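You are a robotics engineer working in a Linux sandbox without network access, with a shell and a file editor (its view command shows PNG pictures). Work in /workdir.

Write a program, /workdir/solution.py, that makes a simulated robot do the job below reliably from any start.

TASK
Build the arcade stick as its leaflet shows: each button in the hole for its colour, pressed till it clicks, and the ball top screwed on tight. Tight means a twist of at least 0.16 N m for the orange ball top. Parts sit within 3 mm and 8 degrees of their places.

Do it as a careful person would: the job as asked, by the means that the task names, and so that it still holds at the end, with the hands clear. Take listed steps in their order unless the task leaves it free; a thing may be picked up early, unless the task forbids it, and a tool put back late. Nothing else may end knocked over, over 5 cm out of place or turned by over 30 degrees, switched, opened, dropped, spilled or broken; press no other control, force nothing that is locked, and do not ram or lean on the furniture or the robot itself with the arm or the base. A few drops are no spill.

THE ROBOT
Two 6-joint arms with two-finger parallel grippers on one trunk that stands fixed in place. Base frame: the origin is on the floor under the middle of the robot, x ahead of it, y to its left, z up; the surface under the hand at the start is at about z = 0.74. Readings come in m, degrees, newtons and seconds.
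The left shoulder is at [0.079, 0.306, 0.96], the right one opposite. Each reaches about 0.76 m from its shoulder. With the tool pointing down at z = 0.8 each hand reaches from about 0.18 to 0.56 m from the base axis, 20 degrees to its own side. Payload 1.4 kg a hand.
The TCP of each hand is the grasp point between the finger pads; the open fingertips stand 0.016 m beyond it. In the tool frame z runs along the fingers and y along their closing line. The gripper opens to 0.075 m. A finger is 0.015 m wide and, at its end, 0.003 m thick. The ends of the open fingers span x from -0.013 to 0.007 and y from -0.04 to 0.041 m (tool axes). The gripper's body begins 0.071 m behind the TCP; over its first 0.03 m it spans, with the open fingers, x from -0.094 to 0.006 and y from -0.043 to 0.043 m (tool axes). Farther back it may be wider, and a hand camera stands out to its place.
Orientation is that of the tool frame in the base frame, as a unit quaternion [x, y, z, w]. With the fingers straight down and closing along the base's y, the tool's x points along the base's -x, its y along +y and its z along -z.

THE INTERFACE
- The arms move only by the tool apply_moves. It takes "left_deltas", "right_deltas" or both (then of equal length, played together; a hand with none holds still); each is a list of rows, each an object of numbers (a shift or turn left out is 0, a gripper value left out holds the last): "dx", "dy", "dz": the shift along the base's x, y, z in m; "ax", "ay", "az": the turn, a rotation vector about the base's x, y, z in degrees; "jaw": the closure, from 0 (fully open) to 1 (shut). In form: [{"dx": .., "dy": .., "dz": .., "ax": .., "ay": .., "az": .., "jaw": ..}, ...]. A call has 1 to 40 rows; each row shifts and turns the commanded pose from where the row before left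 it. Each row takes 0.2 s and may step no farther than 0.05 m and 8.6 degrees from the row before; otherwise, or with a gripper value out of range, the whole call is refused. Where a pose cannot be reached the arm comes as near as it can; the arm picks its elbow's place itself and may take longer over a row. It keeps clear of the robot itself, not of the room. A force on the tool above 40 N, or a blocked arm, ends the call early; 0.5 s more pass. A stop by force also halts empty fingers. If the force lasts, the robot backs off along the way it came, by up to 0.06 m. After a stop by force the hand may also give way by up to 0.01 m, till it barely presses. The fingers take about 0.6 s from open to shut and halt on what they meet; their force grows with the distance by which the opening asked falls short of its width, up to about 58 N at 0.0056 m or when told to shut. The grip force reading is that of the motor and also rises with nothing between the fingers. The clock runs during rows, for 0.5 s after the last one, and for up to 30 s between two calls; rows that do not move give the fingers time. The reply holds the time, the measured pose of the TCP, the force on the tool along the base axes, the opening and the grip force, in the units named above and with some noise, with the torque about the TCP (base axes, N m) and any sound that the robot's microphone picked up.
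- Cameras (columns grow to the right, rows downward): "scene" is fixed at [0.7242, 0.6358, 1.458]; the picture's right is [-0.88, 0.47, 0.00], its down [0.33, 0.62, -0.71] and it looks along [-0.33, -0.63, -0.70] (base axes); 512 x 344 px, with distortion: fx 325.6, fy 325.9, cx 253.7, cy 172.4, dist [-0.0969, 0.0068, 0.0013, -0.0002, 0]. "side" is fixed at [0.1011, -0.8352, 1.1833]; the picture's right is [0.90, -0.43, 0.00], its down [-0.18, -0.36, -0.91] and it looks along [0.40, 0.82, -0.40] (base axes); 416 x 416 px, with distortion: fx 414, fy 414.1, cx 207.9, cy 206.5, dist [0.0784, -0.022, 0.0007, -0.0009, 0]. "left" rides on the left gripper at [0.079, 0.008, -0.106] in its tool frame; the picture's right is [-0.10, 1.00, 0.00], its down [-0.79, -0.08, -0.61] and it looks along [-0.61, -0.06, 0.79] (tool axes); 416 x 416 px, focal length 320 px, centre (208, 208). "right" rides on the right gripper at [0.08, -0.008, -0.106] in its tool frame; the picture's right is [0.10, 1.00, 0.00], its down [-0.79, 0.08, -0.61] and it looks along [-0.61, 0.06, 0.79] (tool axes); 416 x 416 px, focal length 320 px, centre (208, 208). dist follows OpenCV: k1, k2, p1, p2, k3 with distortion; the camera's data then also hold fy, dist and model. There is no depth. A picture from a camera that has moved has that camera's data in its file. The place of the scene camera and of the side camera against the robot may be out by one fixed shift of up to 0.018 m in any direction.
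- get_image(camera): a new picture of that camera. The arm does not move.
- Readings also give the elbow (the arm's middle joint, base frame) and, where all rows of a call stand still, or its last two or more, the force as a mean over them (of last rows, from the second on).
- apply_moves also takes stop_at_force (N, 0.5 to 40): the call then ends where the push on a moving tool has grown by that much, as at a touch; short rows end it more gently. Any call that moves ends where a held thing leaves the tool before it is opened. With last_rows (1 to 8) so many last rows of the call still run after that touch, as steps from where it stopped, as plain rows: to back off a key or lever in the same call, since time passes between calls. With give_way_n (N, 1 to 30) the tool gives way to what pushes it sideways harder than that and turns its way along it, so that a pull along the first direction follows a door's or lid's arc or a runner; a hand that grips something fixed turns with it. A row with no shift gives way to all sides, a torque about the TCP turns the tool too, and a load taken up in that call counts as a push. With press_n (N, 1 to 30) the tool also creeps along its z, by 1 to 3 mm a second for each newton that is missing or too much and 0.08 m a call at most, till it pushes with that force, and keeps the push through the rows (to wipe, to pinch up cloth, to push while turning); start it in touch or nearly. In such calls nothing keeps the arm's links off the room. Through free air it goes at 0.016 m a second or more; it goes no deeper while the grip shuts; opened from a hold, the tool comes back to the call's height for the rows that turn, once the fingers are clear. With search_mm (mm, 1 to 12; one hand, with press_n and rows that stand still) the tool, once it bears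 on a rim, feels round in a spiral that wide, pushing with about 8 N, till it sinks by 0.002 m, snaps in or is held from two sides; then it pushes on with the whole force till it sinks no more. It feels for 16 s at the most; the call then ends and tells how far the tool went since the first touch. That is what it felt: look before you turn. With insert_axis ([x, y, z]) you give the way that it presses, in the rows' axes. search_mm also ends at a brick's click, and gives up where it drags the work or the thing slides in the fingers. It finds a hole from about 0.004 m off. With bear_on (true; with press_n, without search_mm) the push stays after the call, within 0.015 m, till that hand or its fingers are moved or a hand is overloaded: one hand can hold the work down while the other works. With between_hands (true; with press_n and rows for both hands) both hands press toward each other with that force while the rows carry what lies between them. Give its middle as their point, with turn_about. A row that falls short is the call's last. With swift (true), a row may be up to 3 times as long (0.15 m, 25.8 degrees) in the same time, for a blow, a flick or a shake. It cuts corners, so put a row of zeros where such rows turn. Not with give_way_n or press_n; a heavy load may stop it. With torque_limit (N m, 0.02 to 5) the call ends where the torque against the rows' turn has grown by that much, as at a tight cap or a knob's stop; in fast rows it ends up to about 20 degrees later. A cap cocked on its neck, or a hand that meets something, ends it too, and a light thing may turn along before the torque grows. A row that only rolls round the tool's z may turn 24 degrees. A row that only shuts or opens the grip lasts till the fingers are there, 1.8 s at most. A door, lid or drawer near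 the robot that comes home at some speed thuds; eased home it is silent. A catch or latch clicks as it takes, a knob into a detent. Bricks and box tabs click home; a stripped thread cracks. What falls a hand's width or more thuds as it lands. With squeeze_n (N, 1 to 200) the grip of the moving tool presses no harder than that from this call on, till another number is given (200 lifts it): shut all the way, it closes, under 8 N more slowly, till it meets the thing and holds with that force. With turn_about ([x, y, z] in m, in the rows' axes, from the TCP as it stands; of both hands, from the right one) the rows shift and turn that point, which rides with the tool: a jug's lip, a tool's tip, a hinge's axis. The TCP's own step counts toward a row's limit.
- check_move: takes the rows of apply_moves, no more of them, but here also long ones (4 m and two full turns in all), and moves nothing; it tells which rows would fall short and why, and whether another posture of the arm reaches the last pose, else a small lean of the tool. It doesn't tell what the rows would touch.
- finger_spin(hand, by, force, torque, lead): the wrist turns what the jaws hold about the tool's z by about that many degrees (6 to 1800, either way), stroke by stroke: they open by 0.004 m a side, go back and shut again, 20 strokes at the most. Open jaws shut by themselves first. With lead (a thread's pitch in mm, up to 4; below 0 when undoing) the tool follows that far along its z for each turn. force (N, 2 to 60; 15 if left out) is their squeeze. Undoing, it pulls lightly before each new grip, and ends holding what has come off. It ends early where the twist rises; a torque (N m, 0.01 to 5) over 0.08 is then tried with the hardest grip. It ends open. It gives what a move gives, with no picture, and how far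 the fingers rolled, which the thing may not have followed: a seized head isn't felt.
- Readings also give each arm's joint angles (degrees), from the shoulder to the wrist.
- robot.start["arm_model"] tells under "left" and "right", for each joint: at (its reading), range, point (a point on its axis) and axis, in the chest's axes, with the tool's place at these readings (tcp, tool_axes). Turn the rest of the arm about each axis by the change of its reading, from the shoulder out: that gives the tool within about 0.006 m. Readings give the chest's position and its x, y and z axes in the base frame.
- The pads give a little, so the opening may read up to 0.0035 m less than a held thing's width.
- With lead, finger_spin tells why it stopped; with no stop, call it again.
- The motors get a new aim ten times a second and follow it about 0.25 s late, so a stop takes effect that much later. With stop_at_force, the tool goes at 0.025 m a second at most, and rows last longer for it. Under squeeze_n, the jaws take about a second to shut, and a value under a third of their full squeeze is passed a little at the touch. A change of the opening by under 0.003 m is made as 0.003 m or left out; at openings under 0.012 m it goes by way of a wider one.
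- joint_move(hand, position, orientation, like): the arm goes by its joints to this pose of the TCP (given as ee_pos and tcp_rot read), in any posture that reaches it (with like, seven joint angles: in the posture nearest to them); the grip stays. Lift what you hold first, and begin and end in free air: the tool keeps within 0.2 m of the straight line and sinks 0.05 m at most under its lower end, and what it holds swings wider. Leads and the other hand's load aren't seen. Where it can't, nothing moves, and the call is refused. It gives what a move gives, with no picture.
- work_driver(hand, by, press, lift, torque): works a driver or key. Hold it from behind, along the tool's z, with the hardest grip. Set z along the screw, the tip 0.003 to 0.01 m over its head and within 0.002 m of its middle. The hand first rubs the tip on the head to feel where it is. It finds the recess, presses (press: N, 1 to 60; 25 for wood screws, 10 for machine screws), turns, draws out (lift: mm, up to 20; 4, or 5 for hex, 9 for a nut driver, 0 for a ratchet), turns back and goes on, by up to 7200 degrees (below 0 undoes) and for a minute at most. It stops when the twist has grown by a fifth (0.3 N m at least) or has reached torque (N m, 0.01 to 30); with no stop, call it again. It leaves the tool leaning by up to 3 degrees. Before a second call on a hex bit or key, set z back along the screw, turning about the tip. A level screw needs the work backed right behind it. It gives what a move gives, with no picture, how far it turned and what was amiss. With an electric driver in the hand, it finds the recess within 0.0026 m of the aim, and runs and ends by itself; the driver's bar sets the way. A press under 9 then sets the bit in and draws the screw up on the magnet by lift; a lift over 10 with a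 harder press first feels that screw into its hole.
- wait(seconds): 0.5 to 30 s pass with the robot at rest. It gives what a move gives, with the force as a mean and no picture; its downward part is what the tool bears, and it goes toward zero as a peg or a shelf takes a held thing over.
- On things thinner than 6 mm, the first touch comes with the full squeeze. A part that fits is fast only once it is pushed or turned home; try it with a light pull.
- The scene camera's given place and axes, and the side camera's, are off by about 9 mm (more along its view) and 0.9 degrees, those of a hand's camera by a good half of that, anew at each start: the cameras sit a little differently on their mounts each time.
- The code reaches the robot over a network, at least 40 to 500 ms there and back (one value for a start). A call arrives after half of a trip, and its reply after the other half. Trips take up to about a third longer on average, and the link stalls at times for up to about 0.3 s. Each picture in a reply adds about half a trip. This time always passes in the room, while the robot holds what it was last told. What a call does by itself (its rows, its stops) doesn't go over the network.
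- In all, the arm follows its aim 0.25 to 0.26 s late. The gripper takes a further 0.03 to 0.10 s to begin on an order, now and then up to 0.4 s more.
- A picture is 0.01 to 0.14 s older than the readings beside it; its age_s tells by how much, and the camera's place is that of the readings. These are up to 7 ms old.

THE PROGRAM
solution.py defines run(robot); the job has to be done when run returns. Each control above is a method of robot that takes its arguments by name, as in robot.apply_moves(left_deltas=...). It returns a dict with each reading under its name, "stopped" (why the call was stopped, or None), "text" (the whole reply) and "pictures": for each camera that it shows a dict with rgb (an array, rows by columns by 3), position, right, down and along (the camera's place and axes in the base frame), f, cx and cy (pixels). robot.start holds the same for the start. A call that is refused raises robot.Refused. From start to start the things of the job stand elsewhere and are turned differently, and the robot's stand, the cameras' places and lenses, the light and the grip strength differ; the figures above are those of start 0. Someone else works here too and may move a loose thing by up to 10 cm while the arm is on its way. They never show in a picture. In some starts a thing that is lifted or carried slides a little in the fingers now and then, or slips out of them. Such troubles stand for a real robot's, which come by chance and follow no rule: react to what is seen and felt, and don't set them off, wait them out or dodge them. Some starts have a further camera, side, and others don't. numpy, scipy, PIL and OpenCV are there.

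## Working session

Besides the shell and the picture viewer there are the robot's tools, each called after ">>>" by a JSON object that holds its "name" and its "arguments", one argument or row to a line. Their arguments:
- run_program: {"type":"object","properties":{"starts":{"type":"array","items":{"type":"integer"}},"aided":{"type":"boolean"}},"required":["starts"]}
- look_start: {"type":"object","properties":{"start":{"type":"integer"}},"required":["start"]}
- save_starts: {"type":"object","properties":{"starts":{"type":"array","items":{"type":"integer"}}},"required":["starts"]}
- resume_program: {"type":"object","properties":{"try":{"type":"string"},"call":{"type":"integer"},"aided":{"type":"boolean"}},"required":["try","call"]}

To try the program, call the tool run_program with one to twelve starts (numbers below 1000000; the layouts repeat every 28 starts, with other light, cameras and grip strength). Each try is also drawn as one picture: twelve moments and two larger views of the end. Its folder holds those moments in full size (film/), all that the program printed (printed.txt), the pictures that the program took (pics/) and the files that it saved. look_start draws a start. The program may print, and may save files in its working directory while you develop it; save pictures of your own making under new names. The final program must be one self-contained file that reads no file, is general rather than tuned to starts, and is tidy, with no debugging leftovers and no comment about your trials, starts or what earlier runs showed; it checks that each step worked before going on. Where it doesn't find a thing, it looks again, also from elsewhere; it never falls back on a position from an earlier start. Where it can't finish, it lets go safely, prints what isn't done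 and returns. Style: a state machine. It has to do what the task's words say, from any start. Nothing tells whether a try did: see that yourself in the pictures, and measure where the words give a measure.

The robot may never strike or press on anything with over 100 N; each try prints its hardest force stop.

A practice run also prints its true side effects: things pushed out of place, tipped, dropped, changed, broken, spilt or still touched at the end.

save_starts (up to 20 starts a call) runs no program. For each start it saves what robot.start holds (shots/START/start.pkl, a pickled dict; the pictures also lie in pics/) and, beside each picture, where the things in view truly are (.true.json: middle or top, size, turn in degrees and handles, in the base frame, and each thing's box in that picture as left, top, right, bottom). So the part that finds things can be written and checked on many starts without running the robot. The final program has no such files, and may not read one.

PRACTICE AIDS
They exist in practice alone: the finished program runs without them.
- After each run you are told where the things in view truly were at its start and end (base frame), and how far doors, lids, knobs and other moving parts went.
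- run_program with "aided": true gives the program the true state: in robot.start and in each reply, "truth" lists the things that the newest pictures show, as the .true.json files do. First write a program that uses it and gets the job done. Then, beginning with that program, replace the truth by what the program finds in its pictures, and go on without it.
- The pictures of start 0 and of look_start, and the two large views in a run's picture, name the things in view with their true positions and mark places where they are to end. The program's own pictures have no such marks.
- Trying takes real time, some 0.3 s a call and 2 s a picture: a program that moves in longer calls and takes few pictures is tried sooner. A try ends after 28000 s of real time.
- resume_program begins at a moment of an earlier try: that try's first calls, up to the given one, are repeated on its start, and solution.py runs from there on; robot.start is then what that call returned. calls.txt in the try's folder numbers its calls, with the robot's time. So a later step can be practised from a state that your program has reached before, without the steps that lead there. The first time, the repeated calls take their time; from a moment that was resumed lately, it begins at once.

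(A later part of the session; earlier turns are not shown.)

```bash
cd /workdir; cat src/m3_plan.py src/m4_bench.py
```

```text
# ---------------------------------------------------------------------------------------------
# Keeping clear of things

def finger_surface():
    """Points on a finger (mm), each with the room that it needs."""
    points = []
    for z in (16, 10, 3, -5, -14, -24, -36, -50, -64):
        far = np.interp(z, (-70, -20, 10, 16), (-64, -30.3, -11, -7))
        thick = np.interp(z, (-50, -28, -16, 8, 16), (23, 14.5, 8.6, 3.8, 3))
        room = np.interp(z, (-50, 3), (5, 0))
        for t in np.linspace(0, 1, int((6.5 - far) / (7 + room * 2)) + 2):
            x = 6.5 + t * (far - 6.5)
            points.append((x, thick + t * (min(thick, 6) - thick), z, room))
            if t in (0, 1):
                points.append((x, 0, z, room))
    return np.array(points)


FINGER_SURFACE = finger_surface()
FINGER_ROOM = 12 * MM      # by which the fingers open wider than a part
BODY_BALLS = np.array([(x, y, -94, 33) for x in (-72, -44, -16) for y in (-28, 28)]
                      + [(-44, 0, -135, 55), (20, 0, -120, 14), (45, 0, -116, 12), (62, 0, -112, 12)]) * MM


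def hand_balls(arm, opening):
    """Balls (x, y, z, radius) in the tool's frame that cover the hand and its camera."""
    fingers = [np.c_[points, FINGER_SURFACE[:, 3] * MM]
               for points in finger_points(FINGER_SURFACE[:, :3], opening)]
    return np.vstack(fingers + [BODY_BALLS, np.r_[arm.mount()[:3, 3], 15 * MM]])


def link_balls(arm, q):
    """Balls along the forearm and the wrist, for a stack of joint readings."""
    elbow, forearm, wrist = np.moveaxis(arm.chain.joint_places(q), -2, 0)
    places = np.stack([elbow + t * (forearm - elbow) for t in np.linspace(0, 1, 5)] + [wrist], -2)
    return places, np.full(6, 55 * MM)


def clearance(arm, q, balls, solids, limit=20 * MM):
    """For each of a stack of joint readings, the least room between arm and things, up to limit."""
    links, link_radii = link_balls(arm, q)
    points = np.concatenate([carry(arm.true_pose(q), balls[:, :3]), links], 1)
    radii = np.r_[balls[:, 3], link_radii]
    room = np.minimum((points[..., 2] - radii).min(1) - TABLE, limit)
    low, high = (points - radii[:, None]).min(1), (points + radii[:, None]).max(1)
    for solid in solids:
        corners = solid.corners()
        near = ((low < corners.max(0) + limit) & (high > corners.min(0) - limit)).all(1) & (room > -5 * MM)
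        if near.any():
            room[near] = np.minimum(room[near], (solid.distance(points[near]) - radii).min(1))
    return room


def between(arm, first, last, spacing):
    """Joint readings from first (left out) to last, no farther apart than spacing at the hand."""
    travel = abs(last - first) @ [0.6, 0.6, 0.4, 0.25, 0.2, 0.12]
    return np.linspace(first, last, int(travel / spacing) + 2)[1:]


def find_path(arm, start, goal, balls, solids):
    """Joint readings that lead clear of all things from start to goal; or None."""
    ends = clearance(arm, np.array([start, goal]), balls, solids)
    needed = ends.min() - 1.5 * MM

    def free(first, last):
        steps = between(arm, first, last, 12 * MM)
        way = np.minimum(np.arange(1, len(steps) + 1), np.arange(len(steps))[::-1]) * 2 * MM
        return (clearance(arm, steps, balls, solids) >= np.minimum(needed + way, 18 * MM)).all()

    def ways_out(q):
        pose = arm.true_pose(q)
        inward = unit((arm.chain.base - pose[:3, 3]) * [1, 1, 0])
        steps = [(up * UP + back * inward) * MM
                 for up, back in ((40, 0), (40, 40), (80, 20), (80, 80), (0, 60), (130, 130))]
        options = arm.joints_for(np.array([shift(*step) @ pose for step in steps]))
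        return [q] + [option for option in options[arm.slack(options) > DEG] if free(q, option)]

    if free(start, goal):
        corners = [start, goal]
    else:
        pairs = sorted(itertools.product(enumerate(ways_out(start)), enumerate(ways_out(goal))),
                       key=lambda pair: pair[0][0] + pair[1][0])
        routes = [[a, b] for (_, a), (_, b) in pairs]
        for (_, a), (_, b) in pairs:
            heading = -(a[0] + b[0]) / 2
            high = arm.chain.base + [0.3 * np.cos(heading), 0.3 * np.sin(heading), 1.0]
            routes.append([a, arm.joints_for(tool_pose(high, heading, 10 * DEG)), b])
        route = next((r for r in routes if all(map(free, r, r[1:]))), None)
        if route is None:
            return None
        corners = [start] + route + [goal]
    return np.vstack([between(arm, a, b, 45 * MM) for a, b in zip(corners, corners[1:])
                      if a is not b])


def vantages(arm, balls, solids, target, nearest, count, seed):
    """Tool poses, unlike each other, from which the camera sees the target from close by."""
    rng, n = np.random.default_rng(seed), 4000
    headings = bearing(target - arm.chain.base) + rng.uniform(-80, 80, n) * DEG
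    tools = (tool_pose(np.zeros(3), headings, rng.uniform(-35, 40, n) * DEG)
             @ turn('x', rng.uniform(-15, 15, n) * DEG))
    cameras, distances = tools @ arm.mount(), nearest + rng.uniform(0, 0.6, n) ** 2
    aims = unit(cameras[:, :3, 2] - 0.3 * cameras[:, :3, 1])
    tools[:, :3, 3] = (target + rng.normal(size=(n, 3)) * [1, 1, 0] * distances[:, None] / 10
                       - aims * distances[:, None] - cameras[:, :3, 3])
    q = arm.joints_for(tools)
    good = np.flatnonzero((arm.slack(q) > 4 * DEG) & (aims[:, 2] < -0.4))
    good = good[np.argsort(distances[good])][:800]
    good = good[clearance(arm, q[good], balls, solids, 40 * MM) > 35 * MM][:300]
    if not len(good):
        return []
    q = q[good] * [3, 2, 2, 1, 1.5, 0.7]
    chosen = [length(q - q.mean(0)).argmin()]
    while len(chosen) < min(count, len(q)):
        chosen.append(length(q[:, None] - q[chosen]).min(1).argmax())
    return list(tools[good[chosen]])


# ---------------------------------------------------------------------------------------------
# Choosing how to move a part

HOVER = 50 * MM
TRANSFER_COST = 5.0


def way_up(tool):
    """The direction in which the hand comes to a loose part and leaves with it."""
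    return unit(UP - tool[..., :3, 2])


def posture_costs(arm, tools, opening, solids, straight):
    """What speaks against each of a stack of tool poses.

    The hand has to come to them from above: straight down, or else along way_up.
    """
    costs = np.full(len(tools), np.inf)
    index = np.flatnonzero(tilt_of(tools) > np.pi - 63 * DEG)
    index = index[arm.slack(arm.joints_for(tools[index])) > DEG]
    if not len(index):
        return costs
    rises = (UP if straight else way_up(tools[index])) * np.array([0, 0.4, 1])[:, None, None] * HOVER
    q = arm.joints_for(rigid(np.eye(3), rises) @ tools[index])
    slack = arm.slack(q).min(0)
    room = clearance(arm, q.reshape(-1, 6), hand_balls(arm, opening), solids, 12 * MM).reshape(3, -1).min(0)
    lean = np.pi - tilt_of(tools[index])
    costs[index] = (3 * np.maximum(1 - slack / (8 * DEG), 0) ** 2 + 8 * (1 - room / (12 * MM)) ** 2
                    + (lean / (40 * DEG)) ** 2 + ((q[0, :, 4] - np.pi / 2) / (45 * DEG)) ** 2
                    + (q[0, :, 5] / (100 * DEG)) ** 2 + np.where((room < -0.5 * MM) | (slack < 0), np.inf, 0))
    for pose in arm.shunned:
        costs += 6 * (length(step_between(pose, tools) / np.repeat([30 * MM, 20 * DEG], 3)) < 1)
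    return costs


def holding_costs(arm, shape, pose, solids, straight=False):
    """For each grasp, what speaks against holding a part so at this pose, and the tool's pose."""
    if isinstance(shape, Turned):
        favoured = UP if 45 * DEG < tilt_of(pose) < 135 * DEG else pose[:3, 3] - arm.chain.base
        favoured = favoured @ pose[:3, :3]
        pose = pose @ turn('z', bearing(favoured))
    tools = (pose @ shape.likes)[:, None] @ shape.grasps
    costs = posture_costs(arm, tools.reshape(-1, 4, 4), shape.width + FINGER_ROOM, solids, straight)
    best = costs.reshape(tools.shape[:2]).argmin(0), np.arange(len(shape.grasps))
    return costs.reshape(tools.shape[:2])[best], tools[best]


@dataclass
class Transfer:
    """One arm takes a part with the tool at one pose and brings it to another."""
    cost: float
    arm: Arm
    take: np.ndarray
    bring: np.ndarray
    final: bool


def plan_transfer(arms, step, pose, seat, find_spots, solids, direct=True):
    """The first transfer on the cheapest way from where a part is to its seat.

    The way may lead over spots: poses at which the part is set down and taken anew. It has to,
    unless direct is true.
    """
    shape = step.shape

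    def options(pose, straight=False):
        costs, tools = zip(*(holding_costs(arm, shape, pose, solids, straight) for arm in arms))
        return np.concatenate(costs), np.concatenate(tools)

    taking, takes = options(pose)
    seating, brings = options(seat, straight=True)
    grasping = np.tile(shape.grasp_costs, len(arms))
    seating = seating + grasping + step.care * ((np.pi - tilt_of(brings)) / (30 * DEG)) ** 2
    onward, final = seating + (0 if direct else np.inf), np.ones(len(seating), bool)
    if (taking + onward).min() > taking.min() + seating.min() + TRANSFER_COST + 1 and (spots := find_spots()):
        resting, tools = map(np.array, zip(*(options(spot) for spot in spots)))
        trusted = np.array([[direct or tilt_of(spot) < DEG] for spot in spots])
        for _ in range(3):
            remaining = (resting + np.where(trusted, np.minimum(seating, onward), onward)).min(1)
            by_spot = resting + grasping + TRANSFER_COST + remaining[:, None]
            best = by_spot.argmin(0), np.arange(len(onward))
            better = by_spot[best] < onward
            onward[better], brings[better] = by_spot[best][better], tools[best][better]
            final[better] = False
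    k = (taking + onward).argmin()
    return Transfer(taking[k] + onward[k], arms[k // len(shape.grasps)], takes[k], brings[k], final[k])


def tools_about(arm, point, beyond, pitches):
    """Tool poses (pitches x headings, clockwise) that have a point so far beyond their TCP."""
    headings = bearing(point - arm.chain.base) + np.arange(108, -109, -4) * DEG
    return tool_pose(point, headings, np.array(pitches)[:, None] * DEG) @ shift(z=-beyond)


def plan_touch(arms, point, beyond, opening, solids, busy):
    """The arm and the tool's pose, as upright as may be, with which to get at a point.

    The arm that is busy already is preferred.
    """
    plans = []
    for arm in arms:
        tools = tools_about(arm, point, beyond, range(-30, 61, 5))[:, ::3].reshape(-1, 4, 4)
        costs = (posture_costs(arm, tools, opening, solids, True) + 2 * (arm is not busy)
                 + ((np.pi - tilt_of(tools)) / (20 * DEG)) ** 2)
        plans.append((costs.min(), arm, tools[costs.argmin()]))
    return min(plans, key=lambda plan: plan[0])


def plan_stroke(arms, centre, opening, solids):
    """The arm and the tool's poses for the best clockwise stroke about the vertical through a ball."""
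    plans = []
    for arm in arms:
        for tools in tools_about(arm, centre, 7 * MM, range(-12, 50, 6)):
            costs = posture_costs(arm, tools, opening, solids, True)
            runs, _ = ndimage.label(costs < 5.5)
            run = runs == np.bincount(runs, runs > 0).argmax()
            if runs.any():
                plans.append((min(run.sum(), 40) / (2 + costs[run].mean()), arm, tools[run][-45:]))
    return max(plans, key=lambda plan: plan[0], default=None)

# ---------------------------------------------------------------------------------------------
# The job, and what is known about the things on the table

@dataclass
class Step:
    """A step of the leaflet. Heights are those of the part's foot above the case's top."""
    name: str
    shape: Shape
    place: np.ndarray
    home: float
    rims: tuple            # the heights at which the part has to slip into or over something
    release: float         # the height at which it is let go
    care: float            # how much a leaning tool is to be avoided

    def seat(self, case, height=None):
        return case @ shift(*self.place, self.home if height is None else height)


def button_step(colour, shape, place):
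    return Step(f'{colour} button', shape, place, -21 * MM, (0.0,), -8 * MM, 1.0)


SHAFT_TIP, SHAFT_SHOULDER = 42 * MM, 32 * MM
STEPS = (
    [button_step(*step) for step in zip(('white', 'purple'), [SMALL_BUTTON] * 2, SMALL_HOLES)]
    + [button_step(colour, BIG_BUTTON, place) for colour, place in zip(
        ('red', 'yellow', 'green', 'blue', 'green', 'blue', 'red', 'yellow'), BIG_HOLES)]
    + [Step('shaft cover', COVER, STICK, 0.0, (SHAFT_TIP, SHAFT_SHOULDER), 12 * MM, 4.0),
       Step('dust washer', WASHER, STICK, 0.0, (COVER.height,), 12 * MM, 4.0),
       Step('ball top', BALL, STICK, SHAFT_SHOULDER, (SHAFT_TIP,), 36 * MM, 4.0),
       Step('palm rest', REST, PEGS.mean(0), 0.0, (8 * MM,), -3 * MM, 2.0)])
SHAPES = {step.name: step.shape for step in STEPS}


@dataclass(eq=False)
class Part:
    name: str
    shape: Shape
    guess: Guess
    studied: bool = False      # whether it has been looked at from close by where it lies

    @property
    def place(self):
        return carry(self.guess.pose, self.shape.middle[None])[0]


ARM_BASES = np.array([(0.06, 0.3), (0.06, -0.3)])
ROBOT_BODY = ([block(np.eye(4), (-0.11, -0.43, 0.80), (0.165, 0.43, 0.877)),
               drum(shift(-0.08), 0.05, 0.87, 1.6)]
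              + [drum(shift(*base), 0.05, 0.87, 1.0) for base in ARM_BASES])


class Bench:
    """The case, the parts fitted to it, the loose parts and whatever else is in the way."""

    def __init__(self):
        self.case, self.fitted, self.loose = None, [], []
        self.terrain, self.rack = None, np.zeros(3)

    def on_case(self):
        """Solids of what stands on the case."""
        solids = [drum(self.case @ shift(*STICK), 4.5 * MM, 0, SHAFT_TIP)]
        solids += [drum(self.case @ shift(*peg), 4 * MM, 0, 8 * MM) for peg in PEGS]
        return solids + [solid for step in self.fitted
                         for solid in step.shape.solids(step.seat(self.case))]

    def case_solid(self):
        return block(self.case, np.r_[-CASE_HALF, -CASE_HEIGHT], np.r_[CASE_HALF, 0])

    def solids(self, without=None):
        solids = [solid for part in self.loose if part is not without
                  for solid in part.shape.solids(part.guess.pose)]
        if self.case is not None:
            solids += [self.case_solid()] + self.on_case()
        return solids + ROBOT_BODY + [self.terrain] * (self.terrain is not None)
```

```bash
cd /workdir; cat src/m4b_find.py
```

```text
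# ---------------------------------------------------------------------------------------------
# Finding the loose parts, and what else is on the table

WASHER_RACK = 14 * MM        # the washer comes on a board with rails of this height
BOARD_REACH = 0.115          # of that board, round the washer

# Colours, as log(red / green) and log(blue / green), with their spreads.
TINTS = {'red': (1.25, -0.4, 0.4, 0.4), 'yellow': (0.23, -1.7, 0.2, 0.65),
         'green': (-0.7, -0.8, 0.4, 0.4), 'blue': (-0.35, 0.55, 0.35, 0.35),
         'purple': (0.6, 0.7, 0.3, 0.4), 'orange': (0.75, -1.5, 0.2, 0.6),
         'white': (0.04, -0.1, 0.13, 0.22), 'black': (0.18, -0.28, 0.35, 0.5),
         'wood': (0.23, -0.42, 0.13, 0.22)}

# For each kind of part: its colour, the height at which to look for it, the radius of a spot
# that it fills, and a radius beyond it (mm).
LOOKS = {**{f'{colour} button': (colour, 20, 11, 28)
            for colour in ('red', 'yellow', 'green', 'blue', 'purple', 'white')},
         'ball top': ('orange', 20, 11, 28), 'dust washer': ('white', 11, 20, 32),
         'shaft cover': ('black', 11, 8, 24), 'palm rest': ('brown', 11, 0, 0)}

PATCH = CELL * np.moveaxis(np.mgrid[-28:29, -28:29], 0, -1)


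def averaged(image, region):
    """For each cell of a map, its mean over a region of the PATCH round that cell."""
    margin = min(np.argwhere(region).min(), len(region) - 1 - np.argwhere(region).max())
    kernel = np.float32(region[margin:len(region) - margin, margin:len(region) - margin])
    return cv2.filter2D(np.float32(image), -1, kernel / kernel.sum(), borderType=cv2.BORDER_CONSTANT)


def ring(inner, outer):
    return (length(PATCH) >= inner) & (length(PATCH) <= outer)


def likeness(logs, shown, colour):
    """How much (up to 1) a map, given by the logarithms of its colours, shows a colour."""
    if colour == 'brown':
        return np.clip(logs @ [5, -10, 5], -1, 0.5)
    red, blue, red_spread, blue_spread = TINTS[colour]
    like = np.exp(-((logs[..., 0] - logs[..., 1] - red) / red_spread) ** 2
                  - ((logs[..., 2] - logs[..., 1] - blue) / blue_spread) ** 2)
    if colour in ('white', 'black'):
        light, around = logs[..., 2] if colour == 'white' else logs.max(2), ring(25 * MM, 45 * MM)
        contrast = light - averaged(light * shown, around) / (averaged(shown, around) + 1e-4)
        like = like * np.clip(2 * contrast if colour == 'white' else -1.5 * contrast - 0.3, 0, 1)
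    return like


def in_sight(view, points, bench):
    """Whether the view shows points, which the case or the robot's body may hide."""
    toward = unit(view.eye - points)
    shown = view.shows(view.project(points), 3) & (toward[..., 2] > np.sin(17 * DEG))
    points, toward, clear = points[shown], toward[shown], True
    for solid in (bench.case_solid(), ROBOT_BODY[0]):
        for height in solid.pose[2, 3] + solid.half[2] * np.array([-0.7, 0.2, 0.95]):
            way = np.maximum(height - points[:, 2:], 0) / toward[:, 2:]
            clear = clear & (solid.distance(points + way * toward) > 0)
    shown[shown] = clear
    return shown


def beyond_case(bench, places):
    return (abs((places - bench.case[:2, 3]) @ bench.case[:2, :2]) - CASE_HALF).max(-1)


def ground(bench, places):
    """The level of the table, or of the case's top, at places."""
    return TABLE + CASE_HEIGHT * (beyond_case(bench, places) < 0)


def colour_maps(views, bench, height, colours):
    """Maps of colours, as the views show them at a height over the ground; and where they do."""
    points = np.dstack([MAP_POINTS, ground(bench, MAP_POINTS) + height])
    sums, total = np.zeros((len(colours),) + points.shape[:2]), np.zeros(points.shape[:2])
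    for view in views:
        shown = in_sight(view, points, bench)
        image = sample(cv2.GaussianBlur(view.rgb, (0, 0), 1), view.project(points), cv2.INTER_LINEAR)
        weight = shown * (0.3 / length(points - view.eye)) ** 2
        sums += [weight * likeness(np.log(image + 8), shown, colour) for colour in colours]
        total += weight
    return dict(zip(colours, sums / (total + 0.1))), total > 0


def spot_votes(image, inner, outer):
    """How much a spot stands out against all sides."""
    sector = np.rint(bearing(PATCH) / (30 * DEG)) % 12
    sides = [averaged(image, ring(outer, outer + 14 * MM) & (sector == k)) for k in range(12)]
    return averaged(image, ring(0, inner)) - np.max(sides, 0)


def bar_votes(image, yaw):
    """How much a bar of the palm rest's size stands out against both sides."""
    local = PATCH @ turn('z', yaw)[:2, :2]
    beyond = (abs(local) - REST.half[:2]).max(-1)
    sides = [averaged(image, (beyond > 0) & (beyond < 25 * MM) & (sign * local[..., 1] > 0))
             for sign in (-1, 1)]
    return averaged(image, beyond < 0) - np.max(sides, 0)


def likely_places(views, bench, names):
    """For each kind of part, where the views seem to show it: each a place and a yaw, the best first."""
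    maps = {}
    for height in {LOOKS[name][1] for name in names}:
        colours = sorted({LOOKS[name][0] for name in names if LOOKS[name][1] == height})
        maps[height], seen = colour_maps(views, bench, height * MM, colours + ['wood'])
    floor = (maps[height]['wood'] > 0.15) | ~seen | (beyond_case(bench, MAP_POINTS) < 0)
    free = ((length(MAP_POINTS[..., None, :] - ARM_BASES).min(-1) < 0.77)
            & (abs(beyond_case(bench, MAP_POINTS)) > 6 * MM))
    for solid in bench.on_case():
        free &= solid.distance(np.dstack([MAP_POINTS, np.full(free.shape, solid.pose[2, 3])])) > 4 * MM
    holes = carry(bench.case, np.pad(np.vstack([SMALL_HOLES, BIG_HOLES]), [(0, 0), (0, 1)]))[:, :2]
    places = {}
    for name in names:
        colour, height, inner, outer = LOOKS[name]
        if inner:
            votes = spot_votes(maps[height][colour], inner * MM, outer * MM)[None]
        else:
            votes = np.array([bar_votes(maps[height][colour], yaw) for yaw in np.arange(0, 180, 5) * DEG])
        best = votes.max(0) * free * averaged(floor, ring(30 * MM, 60 * MM))
        if colour == 'black':
            best *= length(MAP_POINTS[..., None, :] - holes).min(-1) > 26 * MM
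        cells = np.argwhere((best == cv2.dilate(best, np.ones((9, 9)))) & (best > 0.12))
        places[name] = [(MAP_POINTS[i, j], votes[:, i, j].argmax() * np.pi / len(votes))
                        for i, j in cells[np.argsort(-best[tuple(cells.T)])][:12]]
    return places


def best_views(views, bench, points, count):
    """The views that show the points best, taken from places apart from each other."""
    middle, chosen = points.mean(0), []
    merits = [in_sight(view, points, bench).mean() ** 2 / length(middle - view.eye) for view in views]
    for k in np.argsort(merits)[::-1]:
        if merits[k] > max(0.3 * max(merits), 0.5) and len(chosen) < count and all(
                length(views[k].eye - view.eye) > 30 * MM for view in chosen):
            chosen.append(views[k])
    return chosen


def fit_in_views(views, shape, guess, draws):
    """Fits a part to one view after the other; its score is then the mean over the views."""
    scores = []
    for view in views:
        blur = transfer(view.eye, guess.pose[:3, 3]) @ view.arm.doubt(view.q)
        guess = fit_part(view, shape, guess, draws, blur)
        scores.append(guess.score - 0.004 * guess.surprise ** 2)
        if max(scores) < 0.2 * len(scores):
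            break
    guess.score = sum(scores) / (len(views) + 0.3)
    return guess


def resting_guesses(shape, place, yaw, level):
    """The ways in which a part may lie at a place, the usual one first."""
    levels = [level + WASHER_RACK, level] if shape is WASHER and level == TABLE else [level]
    ways = [(yaw, tilt, level) for level in levels for tilt in shape.stands]
    ways += [(turned, tilt, level) for tilt in shape.lies
             for turned in np.arange(0, 180 if shape.reversible else 360, 30) * DEG]
    for turned, tilt, level in ways:
        middle = shift(*place) @ turn('z', turned) @ turn('y', tilt)
        pose = shape.resting(middle @ shift(z=-shape.height / 2), level)
        swing = 10 * DEG if tilt in shape.lies else 3 * DEG * (shape is REST)
        pivot = transfer(np.r_[place, level], pose[:3, 3])
        yield Guess(pose, pivot @ columns(6 * MM, 6 * MM, 0.5 * MM, 0, 0, swing))


def examine(views, bench, shape, place, yaw, habit):
    """How the views show a part to lie at about a place; or None.

    habit is the edge score by which the usual way of lying is preferred to the others.
    """
    guesses = list(resting_guesses(shape, place, yaw, ground(bench, place)))
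    views = best_views(views, bench, carry(guesses[0].pose, shape.hull()), 3)
    if not views:
        return None
    fits = [fit_in_views(views, shape, guess, 6) for guess in guesses]
    for fit in fits[1:]:
        fit.score -= habit
    return max(fits, key=lambda fit: fit.score)


def find_parts(views, bench, names, habit):
    """Looks for a loose part for each of the names, and notes on the bench those that it finds."""
    kinds = [name for name in LOOKS if name in names]
    for name, places in likely_places(views, bench, kinds).items():
        shape, count, fits = SHAPES[name], names.count(name), []
        for place, yaw in places:
            taken = [part.place for part in bench.loose] + [fit.pose[:3, 3] for fit in fits if fit.score > 0.4]
            if sum(fit.score > 0.55 for fit in fits) < count and all(
                    length(place - other[:2]) > 22 * MM for other in taken):
                fits += filter(None, [examine(views, bench, shape, place, yaw, habit)])
        fits = sorted((fit for fit in fits if fit.score > 0.38), key=lambda fit: -fit.score)
        bench.loose += [Part(name, shape, fit) for fit in fits[:count]]


def find_hole(views, bench, centre):
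    """The direction in which the views show the hole of the ball with that centre; or None."""
    rng = np.random.default_rng(0)
    directions = unit(rng.normal(size=(6000, 3)))
    across = unit(np.cross(directions, rng.normal(size=(6000, 3))))
    rim = circle(1, 0, 8)[:, :2] @ np.stack([across, np.cross(directions, across)], 1)
    mouths = centre + BALL.middle[2] * directions
    sums, total = 0, 0.3
    for view in views:
        fit = fit_in_views([view], BALL, Guess(shift(*centre - BALL.middle), columns(MM, MM, MM, 0, 0, 0)), 1)
        places = mouths + fit.seen[:3, 3] + BALL.middle - centre
        red = np.log(cv2.GaussianBlur(view.rgb[..., 0], (0, 0), 0.8) + 8)
        inner, outer = (sample(red, view.project(places[:, None] + radius * rim), cv2.INTER_LINEAR)
                        for radius in (1.6 * MM, 5 * MM))
        facing = (unit(view.eye - places) * directions).sum(1)
        weight = np.clip(facing - 0.3, 0, 1) * in_sight(view, places, bench) * (fit.score > 0.25)
        sums, total = sums + weight * (outer.min(1) - inner.mean(1)), total + weight
    darkness = sums / total
    if np.max(darkness) < 0.12:
        return None
    near = directions @ directions[darkness.argmax()] > np.cos(20 * DEG)
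    return unit(np.maximum(darkness - darkness.max() / 2, 0) * near @ directions)


class Terrain:
    """Where the table is bare, and how high the things that are no part of the job may be."""

    def __init__(self, views, bench):
        points = np.dstack([MAP_POINTS, np.full(MAP_POINTS.shape[:2], TABLE)])
        known = np.min([solid.distance(points) for solid in bench.solids()], 0) < 15 * MM
        wood, seen = np.zeros(known.shape), np.zeros(known.shape, bool)
        for view in views:
            view = copy.copy(view)
            view.hidden = view.hidden.copy()
            view.hide(carry(part.guess.pose, part.shape.hull()) for part in bench.loose
                      if view.frames(view.project(part.place), -40))
            shown = in_sight(view, points, bench)
            logs = np.log(sample(view.rgb, view.project(points), cv2.INTER_LINEAR) + 8)
            wood = np.maximum(wood, shown * likeness(logs, shown, 'wood') * (logs.mean(2) > 3.4))
            seen |= shown
        self.bare = ndimage.binary_opening(ndimage.median_filter(wood, 3) > 0.4, iterations=1)
        labels, _ = ndimage.label(self.bare)
        self.bare = labels == np.bincount(labels[self.bare], minlength=1).argmax()
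        table = np.zeros(known.shape, np.uint8)
        cv2.fillConvexPoly(table, cv2.convexHull(np.int32(np.argwhere(self.bare)[:, ::-1])), 1)
        taken = ndimage.binary_opening(seen & ~self.bare & ~known & (table > 0))
        heights = taken * (25 * MM + 2 * CELL * ndimage.distance_transform_edt(taken))
        levels = np.arange(27) * 2 * CELL
        self.field = 2 * CELL * ndimage.distance_transform_edt(
            ndimage.maximum_filter(heights, 2)[::2, ::2, None] <= levels)
        self.low = np.r_[MAP_CORNER, TABLE]

    def distance(self, points):
        cells = np.moveaxis(points - self.low, -1, 0) / (2 * CELL)
        return ndimage.map_coordinates(self.field, cells, order=1, cval=1.0) - CELL

    def is_bare(self, points):
        return ndimage.map_coordinates(self.bare, ((points[:, :2] - MAP_CORNER) / CELL).T, order=0)

    def corners(self):
        return self.low + np.outer([0, 2 * CELL], self.field.shape)


def free_places(bench, shape, without):
    """Places spread over the bare table, near the case, where a part can be set down."""
    room = CELL * ndimage.distance_transform_edt(bench.terrain.bare)
    points = np.dstack([MAP_POINTS, np.full(room.shape, TABLE + 10 * MM)])
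    for solid in bench.solids(without) + [drum(shift(*bench.rack), BOARD_REACH - 25 * MM, -0.1, 0.1)]:
        room = np.minimum(room, solid.distance(points))
    reach = length(MAP_POINTS[..., None, :] - ARM_BASES).min(-1)
    needed = length(shape.hull()[:, :2]).max() * (0.5 if shape is REST else 1) + 25 * MM
    merit = np.minimum(room, needed + 30 * MM) - 0.3 * abs(reach - 0.38) - 0.1 * beyond_case(bench, MAP_POINTS)
    merit[(room < needed) | (reach < 0.2) | (reach > 0.6) | (MAP_POINTS[..., 0] < 0.2)] = -np.inf
    places = []
    while len(places) < 12 and merit.max() > -np.inf:
        places.append(MAP_POINTS[np.unravel_index(merit.argmax(), merit.shape)])
        merit[length(MAP_POINTS - places[-1]) < 80 * MM] = -np.inf
    return places


def spots_for(bench, part, lying):
    """Poses in which a part can be set down: standing, and if need be on its side."""
    shape, places = part.shape, free_places(bench, part.shape, part)
    if shape is WASHER:
        return []
    ways = [(place, yaw * DEG, 0.0) for place in places for yaw in range(0, 180, 20 if shape is REST else 180)]
    if lying:
        ways += [(place, yaw * DEG, tilt) for place in places[:3] for yaw in range(0, 360, 45)
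                 for tilt in (shape.lies or (np.pi / 2,))]
    spots = [shape.resting(shift(*place) @ turn('z', yaw) @ turn('y', tilt) @ shift(z=-shape.height / 2), TABLE)
             for place, yaw, tilt in ways]
    if shape is REST:
        line = np.linspace(-1, 1, 12)[:, None] * [REST.half[0], 0, 0] + REST.middle
        solids = bench.solids(part) + [drum(shift(*bench.rack), BOARD_REACH - 25 * MM, -0.1, 0.1)]
        spots = [spot for spot in spots
                 if min(solid.distance(carry(spot, line)).min() for solid in solids) > 40 * MM
                 and bench.terrain.is_bare(carry(spot, line)).all()]
    return spots
```

```bash
cd /workdir; cat src/m5_hand.py src/m6_builder.py; cat wrap.py gb.sh dev.py
```

```text
# ---------------------------------------------------------------------------------------------
# What a hand can do

class Setback(Exception):
    """Something did not go as planned."""


HARDEST = 200          # N; asks for the gripper's full force
STILL = np.zeros(6)
PROBE = 8 * MM         # how far a part is sent past a rim, to tell whether it follows
FEELING = 1.5          # N; the push with which a part feels its way in


class Hand:
    """An arm at work on the bench. The part that it holds has its guess in the tool's frame."""

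    def __init__(self, arm, bench):
        self.arm, self.bench = arm, bench
        self.part = None

    # -- getting about

    def look(self):
        reply = self.arm.link.call('get_image', camera=self.arm.side)
        return View(reply['pictures'][self.arm.side], self.arm)

    def balls(self, opening=None):
        balls = hand_balls(self.arm, max(self.arm.opening, opening or 0))
        if self.part:
            points = carry(self.part.guess.pose, self.part.shape.hull())
            balls = np.vstack([balls, np.c_[points, np.zeros(len(points))]])
        return balls

    def expect(self, stopped):
        if stopped:
            raise Setback(f'the {self.arm.side} arm {stopped}')

    def travel(self, pose, opening=None):
        arm = self.arm
        arm.get_in_step()
        path = find_path(arm, arm.q, arm.joints_for(pose), self.balls(opening), self.bench.solids())
        if path is None:
            raise Setback(f'the {arm.side} arm finds no free way')
        self.expect(arm.follow(path, opening=opening))
        if length(step_between(arm.command, arm.reading) / np.repeat([25 * MM, 6 * DEG], 3)) > 1:
            arm.in_step = False
            raise Setback(f'the {arm.side} arm falls short')

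    def rise(self, direction, height=HOVER):
        """Lifts the tool, as far as the arm reaches."""
        arm = self.arm
        q = arm.joints_for(rigid(np.eye(3), np.linspace(0, height, 6)[:, None] * direction) @ arm.pose)
        self.expect(arm.follow(q[:max(np.cumprod(arm.slack(q) > 0).sum(), 2)]))

    def station(self, heading, reach, height, pitch):
        """A pose of the tool round the arm's base; the heading counts toward the arm's own side."""
        heading *= np.sign(self.arm.chain.base[1]) * DEG
        place = self.arm.chain.base + [reach * np.cos(heading), reach * np.sin(heading), height]
        return tool_pose(place, heading, pitch * DEG)

    def park(self):
        self.travel(self.station(60, 0.24, 1.0, 0))

    def views_from(self, poses):
        """Looks from those of the poses that the hand can get to."""
        views = []
        for pose in poses:
            try:
                self.travel(pose, None if self.part else FULL_OPENING)
            except Setback:
                continue
            views.append(self.look())
        return views

    def views_of(self, target, nearest, count):
        return self.views_from(vantages(self.arm, self.balls(FULL_OPENING), self.bench.solids(),
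                                        target, nearest, count))

    def survey(self, swing):
        """Looks all round from high up; swing (degrees) turns the whole tour."""
        rounds = (0.25, 0.95, -17), (0.24, 1.03, 6), (0.41, 0.97, 12)
        views = self.views_from(self.station(heading + swing, *pose)
                                for k, pose in enumerate(rounds)
                                for heading in range(100 - 12 * k, -55, -35)[::(-1) ** k])
        self.park()
        return views

    # -- taking and leaving parts

    def watch(self, part, moved):
        """Measures a loose part anew, after the camera has moved by so much."""
        drift = 0.3 * MM + 0.005 * moved
        fit = fit_part(self.look(), part.shape, part.guess.widened(columns(*[drift] * 3, 0, 0, 0)))
        if fit.score < 0.3 or fit.surprise > 5:
            raise Setback(f'the {part.name} is not where it was seen')
        part.guess = fit

    def take(self, part, tool):
        arm, shape = self.arm, part.shape
        grasp, up = invert(part.guess.pose) @ tool, way_up(tool)
        self.travel(shift(*up * HOVER) @ tool, shape.width + FINGER_ROOM)
        blur = transfer(arm.camera(arm.q)[:3, 3], part.guess.pose[:3, 3]) @ arm.doubt(arm.q)
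        part.guess = part.guess.widened(blur * [[1], [1], [1], [0], [0], [0]])
        self.watch(part, 0)
        for height in (18 * MM, 0, 0):
            target, before = shift(*up * height) @ part.guess.pose @ grasp, arm.pose
            miss = length(target[:3, 3] - before[:3, 3])
            if miss > 2 * MM:
                self.expect(arm.descend(target))
                self.watch(part, miss)
        self.expect(arm.grip(0, squeeze_n=HARDEST))
        self.bench.loose.remove(part)
        if not -5 * MM < arm.opening - shape.width < 2 * MM:
            arm.grip(shape.width + FINGER_ROOM)
            self.rise(up)
            raise Setback(f'the fingers have missed the {part.name}')
        inside = part.guess.carried(invert(arm.pose))
        inside.pose[1, 3] -= carry(inside.pose, shape.middle[None])[0, 1]
        inside.doubt[1] = 0
        self.part = Part(part.name, shape, inside)
        self.loosen(0.6 * MM, DEG)
        self.rise(up)

    def loosen(self, slide, tilt):
        """Allows for the held part having slid between the pads and turned about their line."""
        guess = self.part.guess
        pivot = transfer(carry(guess.pose, self.part.shape.middle[None])[0], guess.pose[:3, 3])
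        self.part.guess = guess.widened(columns(slide, 0.3 * MM, slide, 0, 0, 0),
                                        pivot @ columns(0, 0, 0, 0.5 * DEG, tilt, 0.5 * DEG))

    def held_in(self, view):
        """The held part as the view shows it."""
        part = self.part
        if self.arm.opening < part.shape.width - 6 * MM:
            raise Setback(f'the {part.name} has slipped out')
        fit = fit_part(view, part.shape, part.guess.carried(view.tool))
        if fit.score < 0.25 or fit.surprise > 3.5:
            self.loosen(3 * MM, 10 * DEG)
            fit = fit_part(view, part.shape, part.guess.carried(view.tool), draws=120)
            if fit.score < 0.2:
                raise Setback(f'the {part.name} cannot be made out in the fingers')
            part.guess = fit.carried(invert(view.tool))
            self.loosen(0.3 * MM, DEG)
        return fit

    def let_go(self, up):
        self.expect(self.arm.grip(self.part.shape.width + FINGER_ROOM))
        self.part = None
        self.rise(up)

    # -- fitting parts

    def aim(self, step):
        """Looks at the held part and the case. Returns the part's pose in the tool's frame, and
        the case's pose as this arm has to take it here."""
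        view = self.look()
        held = self.held_in(view)
        view.hide([carry(held.seen, step.shape.hull())]
                  + [solid.corners() for solid in self.bench.on_case()])
        case = fit_case(view, Guess(self.bench.case, columns(MM, MM, 0, 0, 0, 0.3 * DEG)))
        if case.sought > 30 and case.share < 0.5:
            raise Setback('the case is not where it was seen')
        return invert(view.tool) @ held.pose, case.pose

    def seating(self, step, inside, case):
        """The tool's pose, as a function of the part's height, with the part above its seat."""
        likes = step.seat(case, 0) @ step.shape.likes
        now = self.arm.pose @ inside
        seat = likes[(likes[:, :3, :3] * now[:3, :3]).sum((1, 2)).argmax()]
        if step.shape is not REST:
            seat = seat @ turn('z', bearing((invert(seat) @ now)[:3, 0]))
        return lambda height: shift(z=height) @ seat @ invert(inside)

    def feel_in(self, tool_at, rim):
        """Lowers the part on to a rim and, if need be, rubs it about on it. True once it is past."""
        arm = self.arm
        rows = np.arange(1, 41)
        for widest in (0, 3, 4.5, 6):
            if widest:
                rosette = widest * MM * np.sin(rows * np.pi / 4) * np.exp(1j * (rows * 0.16 + widest))
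                self.expect(arm.bear(shift(rosette.real, rosette.imag) @ tool_at(rim), -FEELING * UP))
            self.expect(arm.descend(tool_at(rim - PROBE)))
            if arm.pose[2, 3] < tool_at(rim - PROBE / 2)[2, 3]:
                return True
        return False

# ---------------------------------------------------------------------------------------------
# The state machine

ROUGH_SPREAD = np.array([20 * MM, 20 * MM, 0, 0, 0, 4 * DEG])    # of a first guess at the case's pose
ROUGH_DOUBT = columns(*ROUGH_SPREAD)


def levelled(case):
    return shift(*case[:2, 3], TABLE + CASE_HEIGHT) @ turn('z', bearing(case[:3, 0]))


class Builder:
    """Each state is a method that returns the next state."""

    def __init__(self, robot):
        self.link, self.bench = Link(robot), Bench()
        self.hands = [Hand(Arm(self.link, side), self.bench) for side in SIDES]
        self.views, self.surveys = [], 0

    def nearest_hand(self, place):
        return min(self.hands, key=lambda hand: length(place - hand.arm.chain.base))

    def fixed_views(self):
        return [View(self.link.call('get_image', camera=name)['pictures'][name])
                for name in ('scene', 'side') if name in self.link.robot.start['pictures']]

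    def look_around(self):
        swing = (0, 12, -10)[self.surveys % 3]
        self.views = [view for hand in self.hands for view in hand.survey(swing)]
        self.surveys += 1
        return self.find_case

    def find_case(self):
        """Looks closely at each place that seems to be the case, till the printed rings bear it out."""
        for pose in case_candidates(self.fixed_views() + self.views)[:5]:
            self.bench.case, hand = pose, self.nearest_hand(pose[:3, 3])
            for count in (1, 3):
                for view in hand.views_of(pose[:3, 3], 0.3, count):
                    fit = fit_case(view, Guess(pose, ROUGH_DOUBT))
                    if fit and fit.matched > 180 and fit.share > 0.7:
                        self.bench.case = levelled(fit.pose)
                        self.views.append(view)
                        return self.calibrate
            hand.park()
        self.bench.case = None
        raise Setback('the case is not to be seen')

    def calibrate(self):
        """Has each arm look at the case from many postures, and fits its errors to what it sees."""
        first = self.nearest_hand(self.bench.case[:3, 3])
        for hand in sorted(self.hands, key=lambda hand: hand is not first):
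            arm, rough = hand.arm, self.bench.case
            earlier = [view for view in self.views if view.arm is arm]
            close = hand.views_of(rough[:3, 3], 0.2, 7)
            hand.park()
            self.views += close
            if arm.calibrated:
                continue
            spread = ROUGH_SPREAD * (1e-3 if any(h.arm.calibrated for h in self.hands) else 1)
            arm.sightings, arm.finger_fit = [], fit_fingers(arm, close + earlier[::4])
            for view in close + earlier:
                view.relocate()
                doubt = ROUGH_DOUBT / (1 + len(arm.sightings)) ** 2
                sighting = sight_case(view, Guess(self.bench.case, doubt))
                if sighting:
                    arm.sightings.append(sighting)
                    self.bench.case = arm.calibrate(rough, spread)
            if not arm.calibrated:
                raise Setback(f'the {arm.side} arm cannot be calibrated')
        for view in self.views:
            view.relocate()
        return self.find_parts

import pickle, time, traceback
np.set_printoptions(precision=2, suppress=True, linewidth=170)
mm = lambda d: (np.array(d) * 1e3).round(1)
class Logged:
    def __init__(s, robot): s.r = robot; s.start = robot.start; s.Refused = robot.Refused; s.log = [('start', None, robot.start)]
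    def __getattr__(s, n):
        def f(**k):
            r = getattr(s.r, n)(**k); s.log.append((n, k, r)); return r
        return f
    def dump(s): pickle.dump(s.log, open('log.pkl', 'wb'))
cd /workdir; cat src/m*.py wrap.py $1 > solution.py && python3 -c "import solution"
"helpers for offline work: core = the modules of src in one namespace"
import glob, pickle, sys, time, types, numpy as np, cv2
from tools import up, save, grid, load, truth
np.set_printoptions(precision=3, suppress=True, linewidth=170)
def core(files=None):
    m = types.ModuleType('core'); sys.modules['core'] = m
    for f in files or sorted(glob.glob('/workdir/src/m*.py')): exec(compile(open(f).read(), f, 'exec'), m.__dict__)
    return m
C = core(); globals().update({k: v for k, v in C.__dict__.items() if not k.startswith('__')})
def case_of(T):
    c = [x for x in T if 'case' in x['name']][0]
    return shift(*c['centre'][:2], 0.796) @ turn('z', c['yaw'] * DEG)
class Fake:
    def __init__(s, st): s.start = st
```

```bash
cd /workdir; cat t11.py sv.py t24.py; echo ------; cat e11.py; echo -----; cat lg.py
```

```text
from dev import *
from t9 import alltruth
def name_of(t):
    n = t['name']
    return n.replace('small ', '').replace('arcade ', '') if 'button' in n else next((k for k in ('shaft cover', 'dust washer', 'ball top', 'palm rest') if k in n), None)
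SH = {st.name: st.shape for st in STEPS}
def bench_of(s):
    T=alltruth(s); B=Bench(); B.case=case_of(T)
    for t in T:
        n=name_of(t)
        if n:
            sh=SH[n]; P=shift(*t['centre'])@turn('z',t['yaw']*DEG)@turn('y',t['tilt']*DEG)@shift(z=-sh.height/2)
            B.loose.append(Part(n,sh,Guess(sh.resting(P,0.754 if sh is WASHER else 0.74),columns(MM,MM,0,0,0,0))))
            if sh is WASHER: B.others.append(block(shift(*t['centre'][:2],0.74)@turn('z',t['yaw']*DEG)@shift(0,-0.028),(-.062,-.056,0),(.062,.056,.005)))
    return B
def desc(tool): 
    return '%2.0f'%((np.pi-tilt_of(tool))/DEG)
if __name__=='__main__':
  for s in map(int,sys.argv[1:]):
    B=bench_of(s); link=Link(Fake(load(s))); arms=[Arm(link,h) for h in SIDES]; o=[]; t0=time.time()
    for st in STEPS:
        part=next(p for p in B.loose if p.name==st.name); txt=''
        for k in range(4):
            S=B.solids(part)
            g=np.array([(x,y,0.74) for x in np.arange(0.22,0.62,0.05) for y in np.arange(-0.3,0.7,0.05)]); g=g[np.min([x.distance(g+0.01*UP) for x in S],0)>(0.05 if st.shape is not REST else 0.12)]
            g=g[np.argsort(length(g-B.case[:3,3]))[:30]]
            spots=list(rigid(np.eye(3),g))
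            if st.shape is REST: spots=[x@turn('z',a) for x in spots[:12] for a in np.arange(0,180,20)*DEG]
            tr=plan_transfer(arms,st,part.guess.pose,st.seat(B.case,st.release),spots,S)
            if tr is None: txt+='NONE(%.3f)'%min(length((part.guess.pose[:3,3]-a.chain.base)[:2]) for a in arms); break
            txt+=tr.arm.side[0].upper()+desc(tr.take).strip()
            if tr.final: break
            part.guess=Guess(tr.bring@invert(tr.take)@part.guess.pose,part.guess.doubt)
        o.append(txt); B.loose.remove(part); B.fitted.append(st)
    print(s,' '.join(o),'%.0fs'%(time.time()-t0),flush=True)
"loads saved surveys"
from dev import *
def name_of(t):
    n = t['name']
    return n.replace('small ', '').replace('arcade ', '') if 'button' in n else next((k for k in ('shaft cover', 'dust washer', 'ball top', 'palm rest') if k in n), None)
SH = {st.name: st.shape for st in STEPS}
def surveys(): return sorted(p.split('/')[-2] for p in glob.glob('/workdir/runs/0[2-9][2-9]*/views.pkl'))
def survey(run):
    D = pickle.load(open(f'/workdir/runs/{run}/views.pkl', 'rb')); link = Link(Fake(D['start'])); arms = {h: Arm(link, h) for h in SIDES}
    for h, (e, s) in zip(SIDES, D['errors']): arms[h].errors, arms[h].error_spread, arms[h].calibrated = e, s, True
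    V = []
    for d in D['views']:
        a = arms[d['side']]; p = dict(D['start']['pictures'][d['side']], rgb=d['rgb']); v = View(p, a); v.q, v.opening = d['q'], d['opening']; v.relocate(); V.append(v)
    return D, arms, V
def mosaic(V, h=0.74):
    S = np.zeros(MAP_POINTS.shape[:2] + (3,)); best = np.zeros(MAP_POINTS.shape[:2]); N = 0 * best
    for v in V:
        im, sh = from_above(v, v.rgb, h); w = sh * unit(v.eye - np.dstack([MAP_POINTS, 0 * best + h]))[..., 2]; k = w > best; S[k] = im[k]; best[k] = w[k]; N += sh
    return S[::-1, ::-1], N[::-1, ::-1]
def true_parts(D):
    out = []
    for t in D['T']:
        n = name_of(t)
        if n:
            sh = SH[n]; P = shift(*t['centre']) @ turn('z', t['yaw'] * DEG) @ turn('y', t['tilt'] * DEG * (sh is not BALL)) @ shift(z=-sh.height / 2)
            out.append((n, sh, sh.resting(P, 0.754 if sh is WASHER else 0.74)))
    return out
from lg import draw as draw2
from sv import *
ims=[]
for r in surveys()[int(sys.argv[1])::2]:
    D,arms,V=survey(r); B=Bench(); B.case=D['case']; t0=time.time(); find_parts(V,B,[s.name for s in STEPS],0.1); t1=time.time(); T=true_parts(D); o=''
    for p in B.loose:
        d=min(length(carry(p.guess.pose,p.shape.hull()).mean(0)-carry(P,sh.hull()).mean(0)) for n,sh,P in T if n==p.name); o+=' %s%d'%(p.name[:2],d*1e3)+('/%d'%(tilt_of(p.guess.pose)/DEG) if tilt_of(p.guess.pose)>0.1 else '')
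    ball=next(p for p in B.loose if p.shape is BALL); B.rack=next(p for p in B.loose if p.shape is WASHER).place
    h=find_hole(best_views(V,B,carry(ball.guess.pose,BALL.hull()),4),B,ball.place)
    B.terrain=Terrain(V,B); t2=time.time(); F=free_places(B,BIG_BUTTON,None)
    print(r[9:],len(B.loose),o,'hole',None if h is None else (bearing(-h)/DEG//1,np.arccos(-h[2])/DEG//1),len(spots_for(B,next(p for p in B.loose if p.shape is REST),False)),'%.0f %.0f %.0fs'%(t1-t0,t2-t1,time.time()-t2),flush=True)
    H=(B.terrain.field==0).sum(2); H=np.repeat(np.repeat(H,2,0),2,1)[:230,:425]; im=np.dstack([(H>0)*(80+H*6),B.terrain.bare*120,0*H]).astype(np.uint8)
    pt=lambda p:tuple(int(x) for x in ((p[:2]-MAP_CORNER)/CELL)[::-1])
    for p in F: cv2.circle(im,pt(p),3,(255,255,255),1)
    for p in B.loose: cv2.circle(im,pt(p.place),2,(0,255,255),-1)
    ims.append(im[::-1,::-1])
save('v/t%s.png'%sys.argv[1],grid(ims,5))
------
def experiment(L):
    arm = L.arms['left']; arm.get_in_step(); H = L.hands['left']; B = L.bench
    body = ROBOT_BODY
    for head, pitch, y, z in [(0, 0, 0.1, 0.78), (0, -40, 0.3, 0.765), (0, -40, 0.2, 0.765), (-90, 0, 0.1, 0.765), (-90, 30, 0.0, 0.765), (-120, 30, 0.0, 0.765), (-60, -20, 0.15, 0.765), (0, -25, 0.15, 0.86)]:
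        o = []
        for x in np.arange(0.30, 0.13, -0.005):
            T = tool_pose([x, y, z], head * DEG, pitch * DEG); q = arm.chain.inverse(T)
            if arm.chain.slack(q) < 0: o.append('%.3f limit' % x); continue
            st = step_between(arm.command, shift(0.05, 0, 0.05) @ T); rows = [st, [-0.05, 0, -0.05, 0, 0, 0]]
            r = L.robot.check_move(left_deltas=[dict(zip(('dx', 'dy', 'dz', 'ax', 'ay', 'az'), (np.array(s) / ROW_UNITS).tolist())) for s in rows])
            bad = {k: v for k, v in r.items() if 'short' in k}
            if bad:
                arm.errors = 0 * arm.errors
                print(head, pitch, y, z, 'x %.3f' % x, 'room', mm(clearance(arm, q[None], hand_balls(arm, 0.075), body, 0.1) if 0 else min((s.distance(carry(T, hand_balls(arm, 0.075)[:, :3])) - hand_balls(arm, 0.075)[:, 3]).min() for s in body)), str(bad)[:300]); break
        else: print(head, pitch, 'never', o[:1])
    print(r)
-----
from dev import *
def log(run): return pickle.load(open(f'/workdir/runs/{run}/log.pkl','rb'))
def extra(r):
    return [l for l in r['text'].split('\n') if not l.startswith(('clock','left_','right_','chest')) and 'joints allow' not in l]
def pics(L,idx,k=1,crop=None,cols=4,name='v/a.png',gamma=0.7):
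    ims=[]
    for i in idx:
        im=list(L[i][2]['pictures'].values())[0]['rgb']
        if crop: im=im[crop[1]:crop[3],crop[0]:crop[2]]
        im=(255*(up(im,k)/255.).clip(0,1)**gamma).astype(np.uint8); cv2.putText(im,str(i),(4,16),0,0.6,(255,255,0),2); ims.append(im)
    save(name,grid(ims,cols))
SHAPE={st.name:st.shape for st in STEPS}
class FakeArm:
    def __init__(s,m): s.m=m
    def mount(s): return s.m
def fits(run,L=None):
    L=L or log(run); F=pickle.load(open(f'/workdir/runs/{run}/fits.pkl','rb'))
    for d in F:
        v=View(list(L[d['i']][2]['pictures'].values())[0]); v.pose=d['pose']; v.opening=d['opening']; v.arm=FakeArm(invert(d['tool'])@d['pose']); v.truth=L[d['i']][2].get('truth')
        v.hide(carry(d['tool'],p) for p in hand_pieces(v.opening)); d['view']=v; d['shape']=SHAPE[d['name']]
    return F
def draw(v,shape,pose,size=300,txt='',half=None,dots=True):
    P=v.project(carry(pose,shape.hull())).clip(0,415); c=(P.min(0)+P.max(0))/2; half=half or max((P.max(0)-P.min(0)).max()*0.65,12); k=size/2/half
    M=np.array([[k,0,size/2-k*c[0]],[0,k,size/2-k*c[1]]]); im=cv2.warpAffine(v.rgb,M,(size,size),flags=cv2.INTER_CUBIC)
    im=(255*(im/max(np.percentile(im,98),1)).clip(0,1)**0.7).astype(np.uint8)
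    if dots:
      for u in seen_edges(v,shape,pose)[1]: cv2.circle(im,tuple(np.rint((M@np.r_[u,1])*8).astype(int)),8,(255,0,255),-1,shift=3)
    im=np.ascontiguousarray(im[::-1,::-1]); cv2.putText(im,txt,(3,14),0,0.45,(0,255,255),1); return im
def showfits(F,size=300,cols=5,name='v/a.png'):
    save(name,grid([draw(d['view'],d['shape'],d['seen'],size,'%d s%.2f u%.1f'%(d['i'],d['score'],d['surprise'])) for d in F],cols))
```

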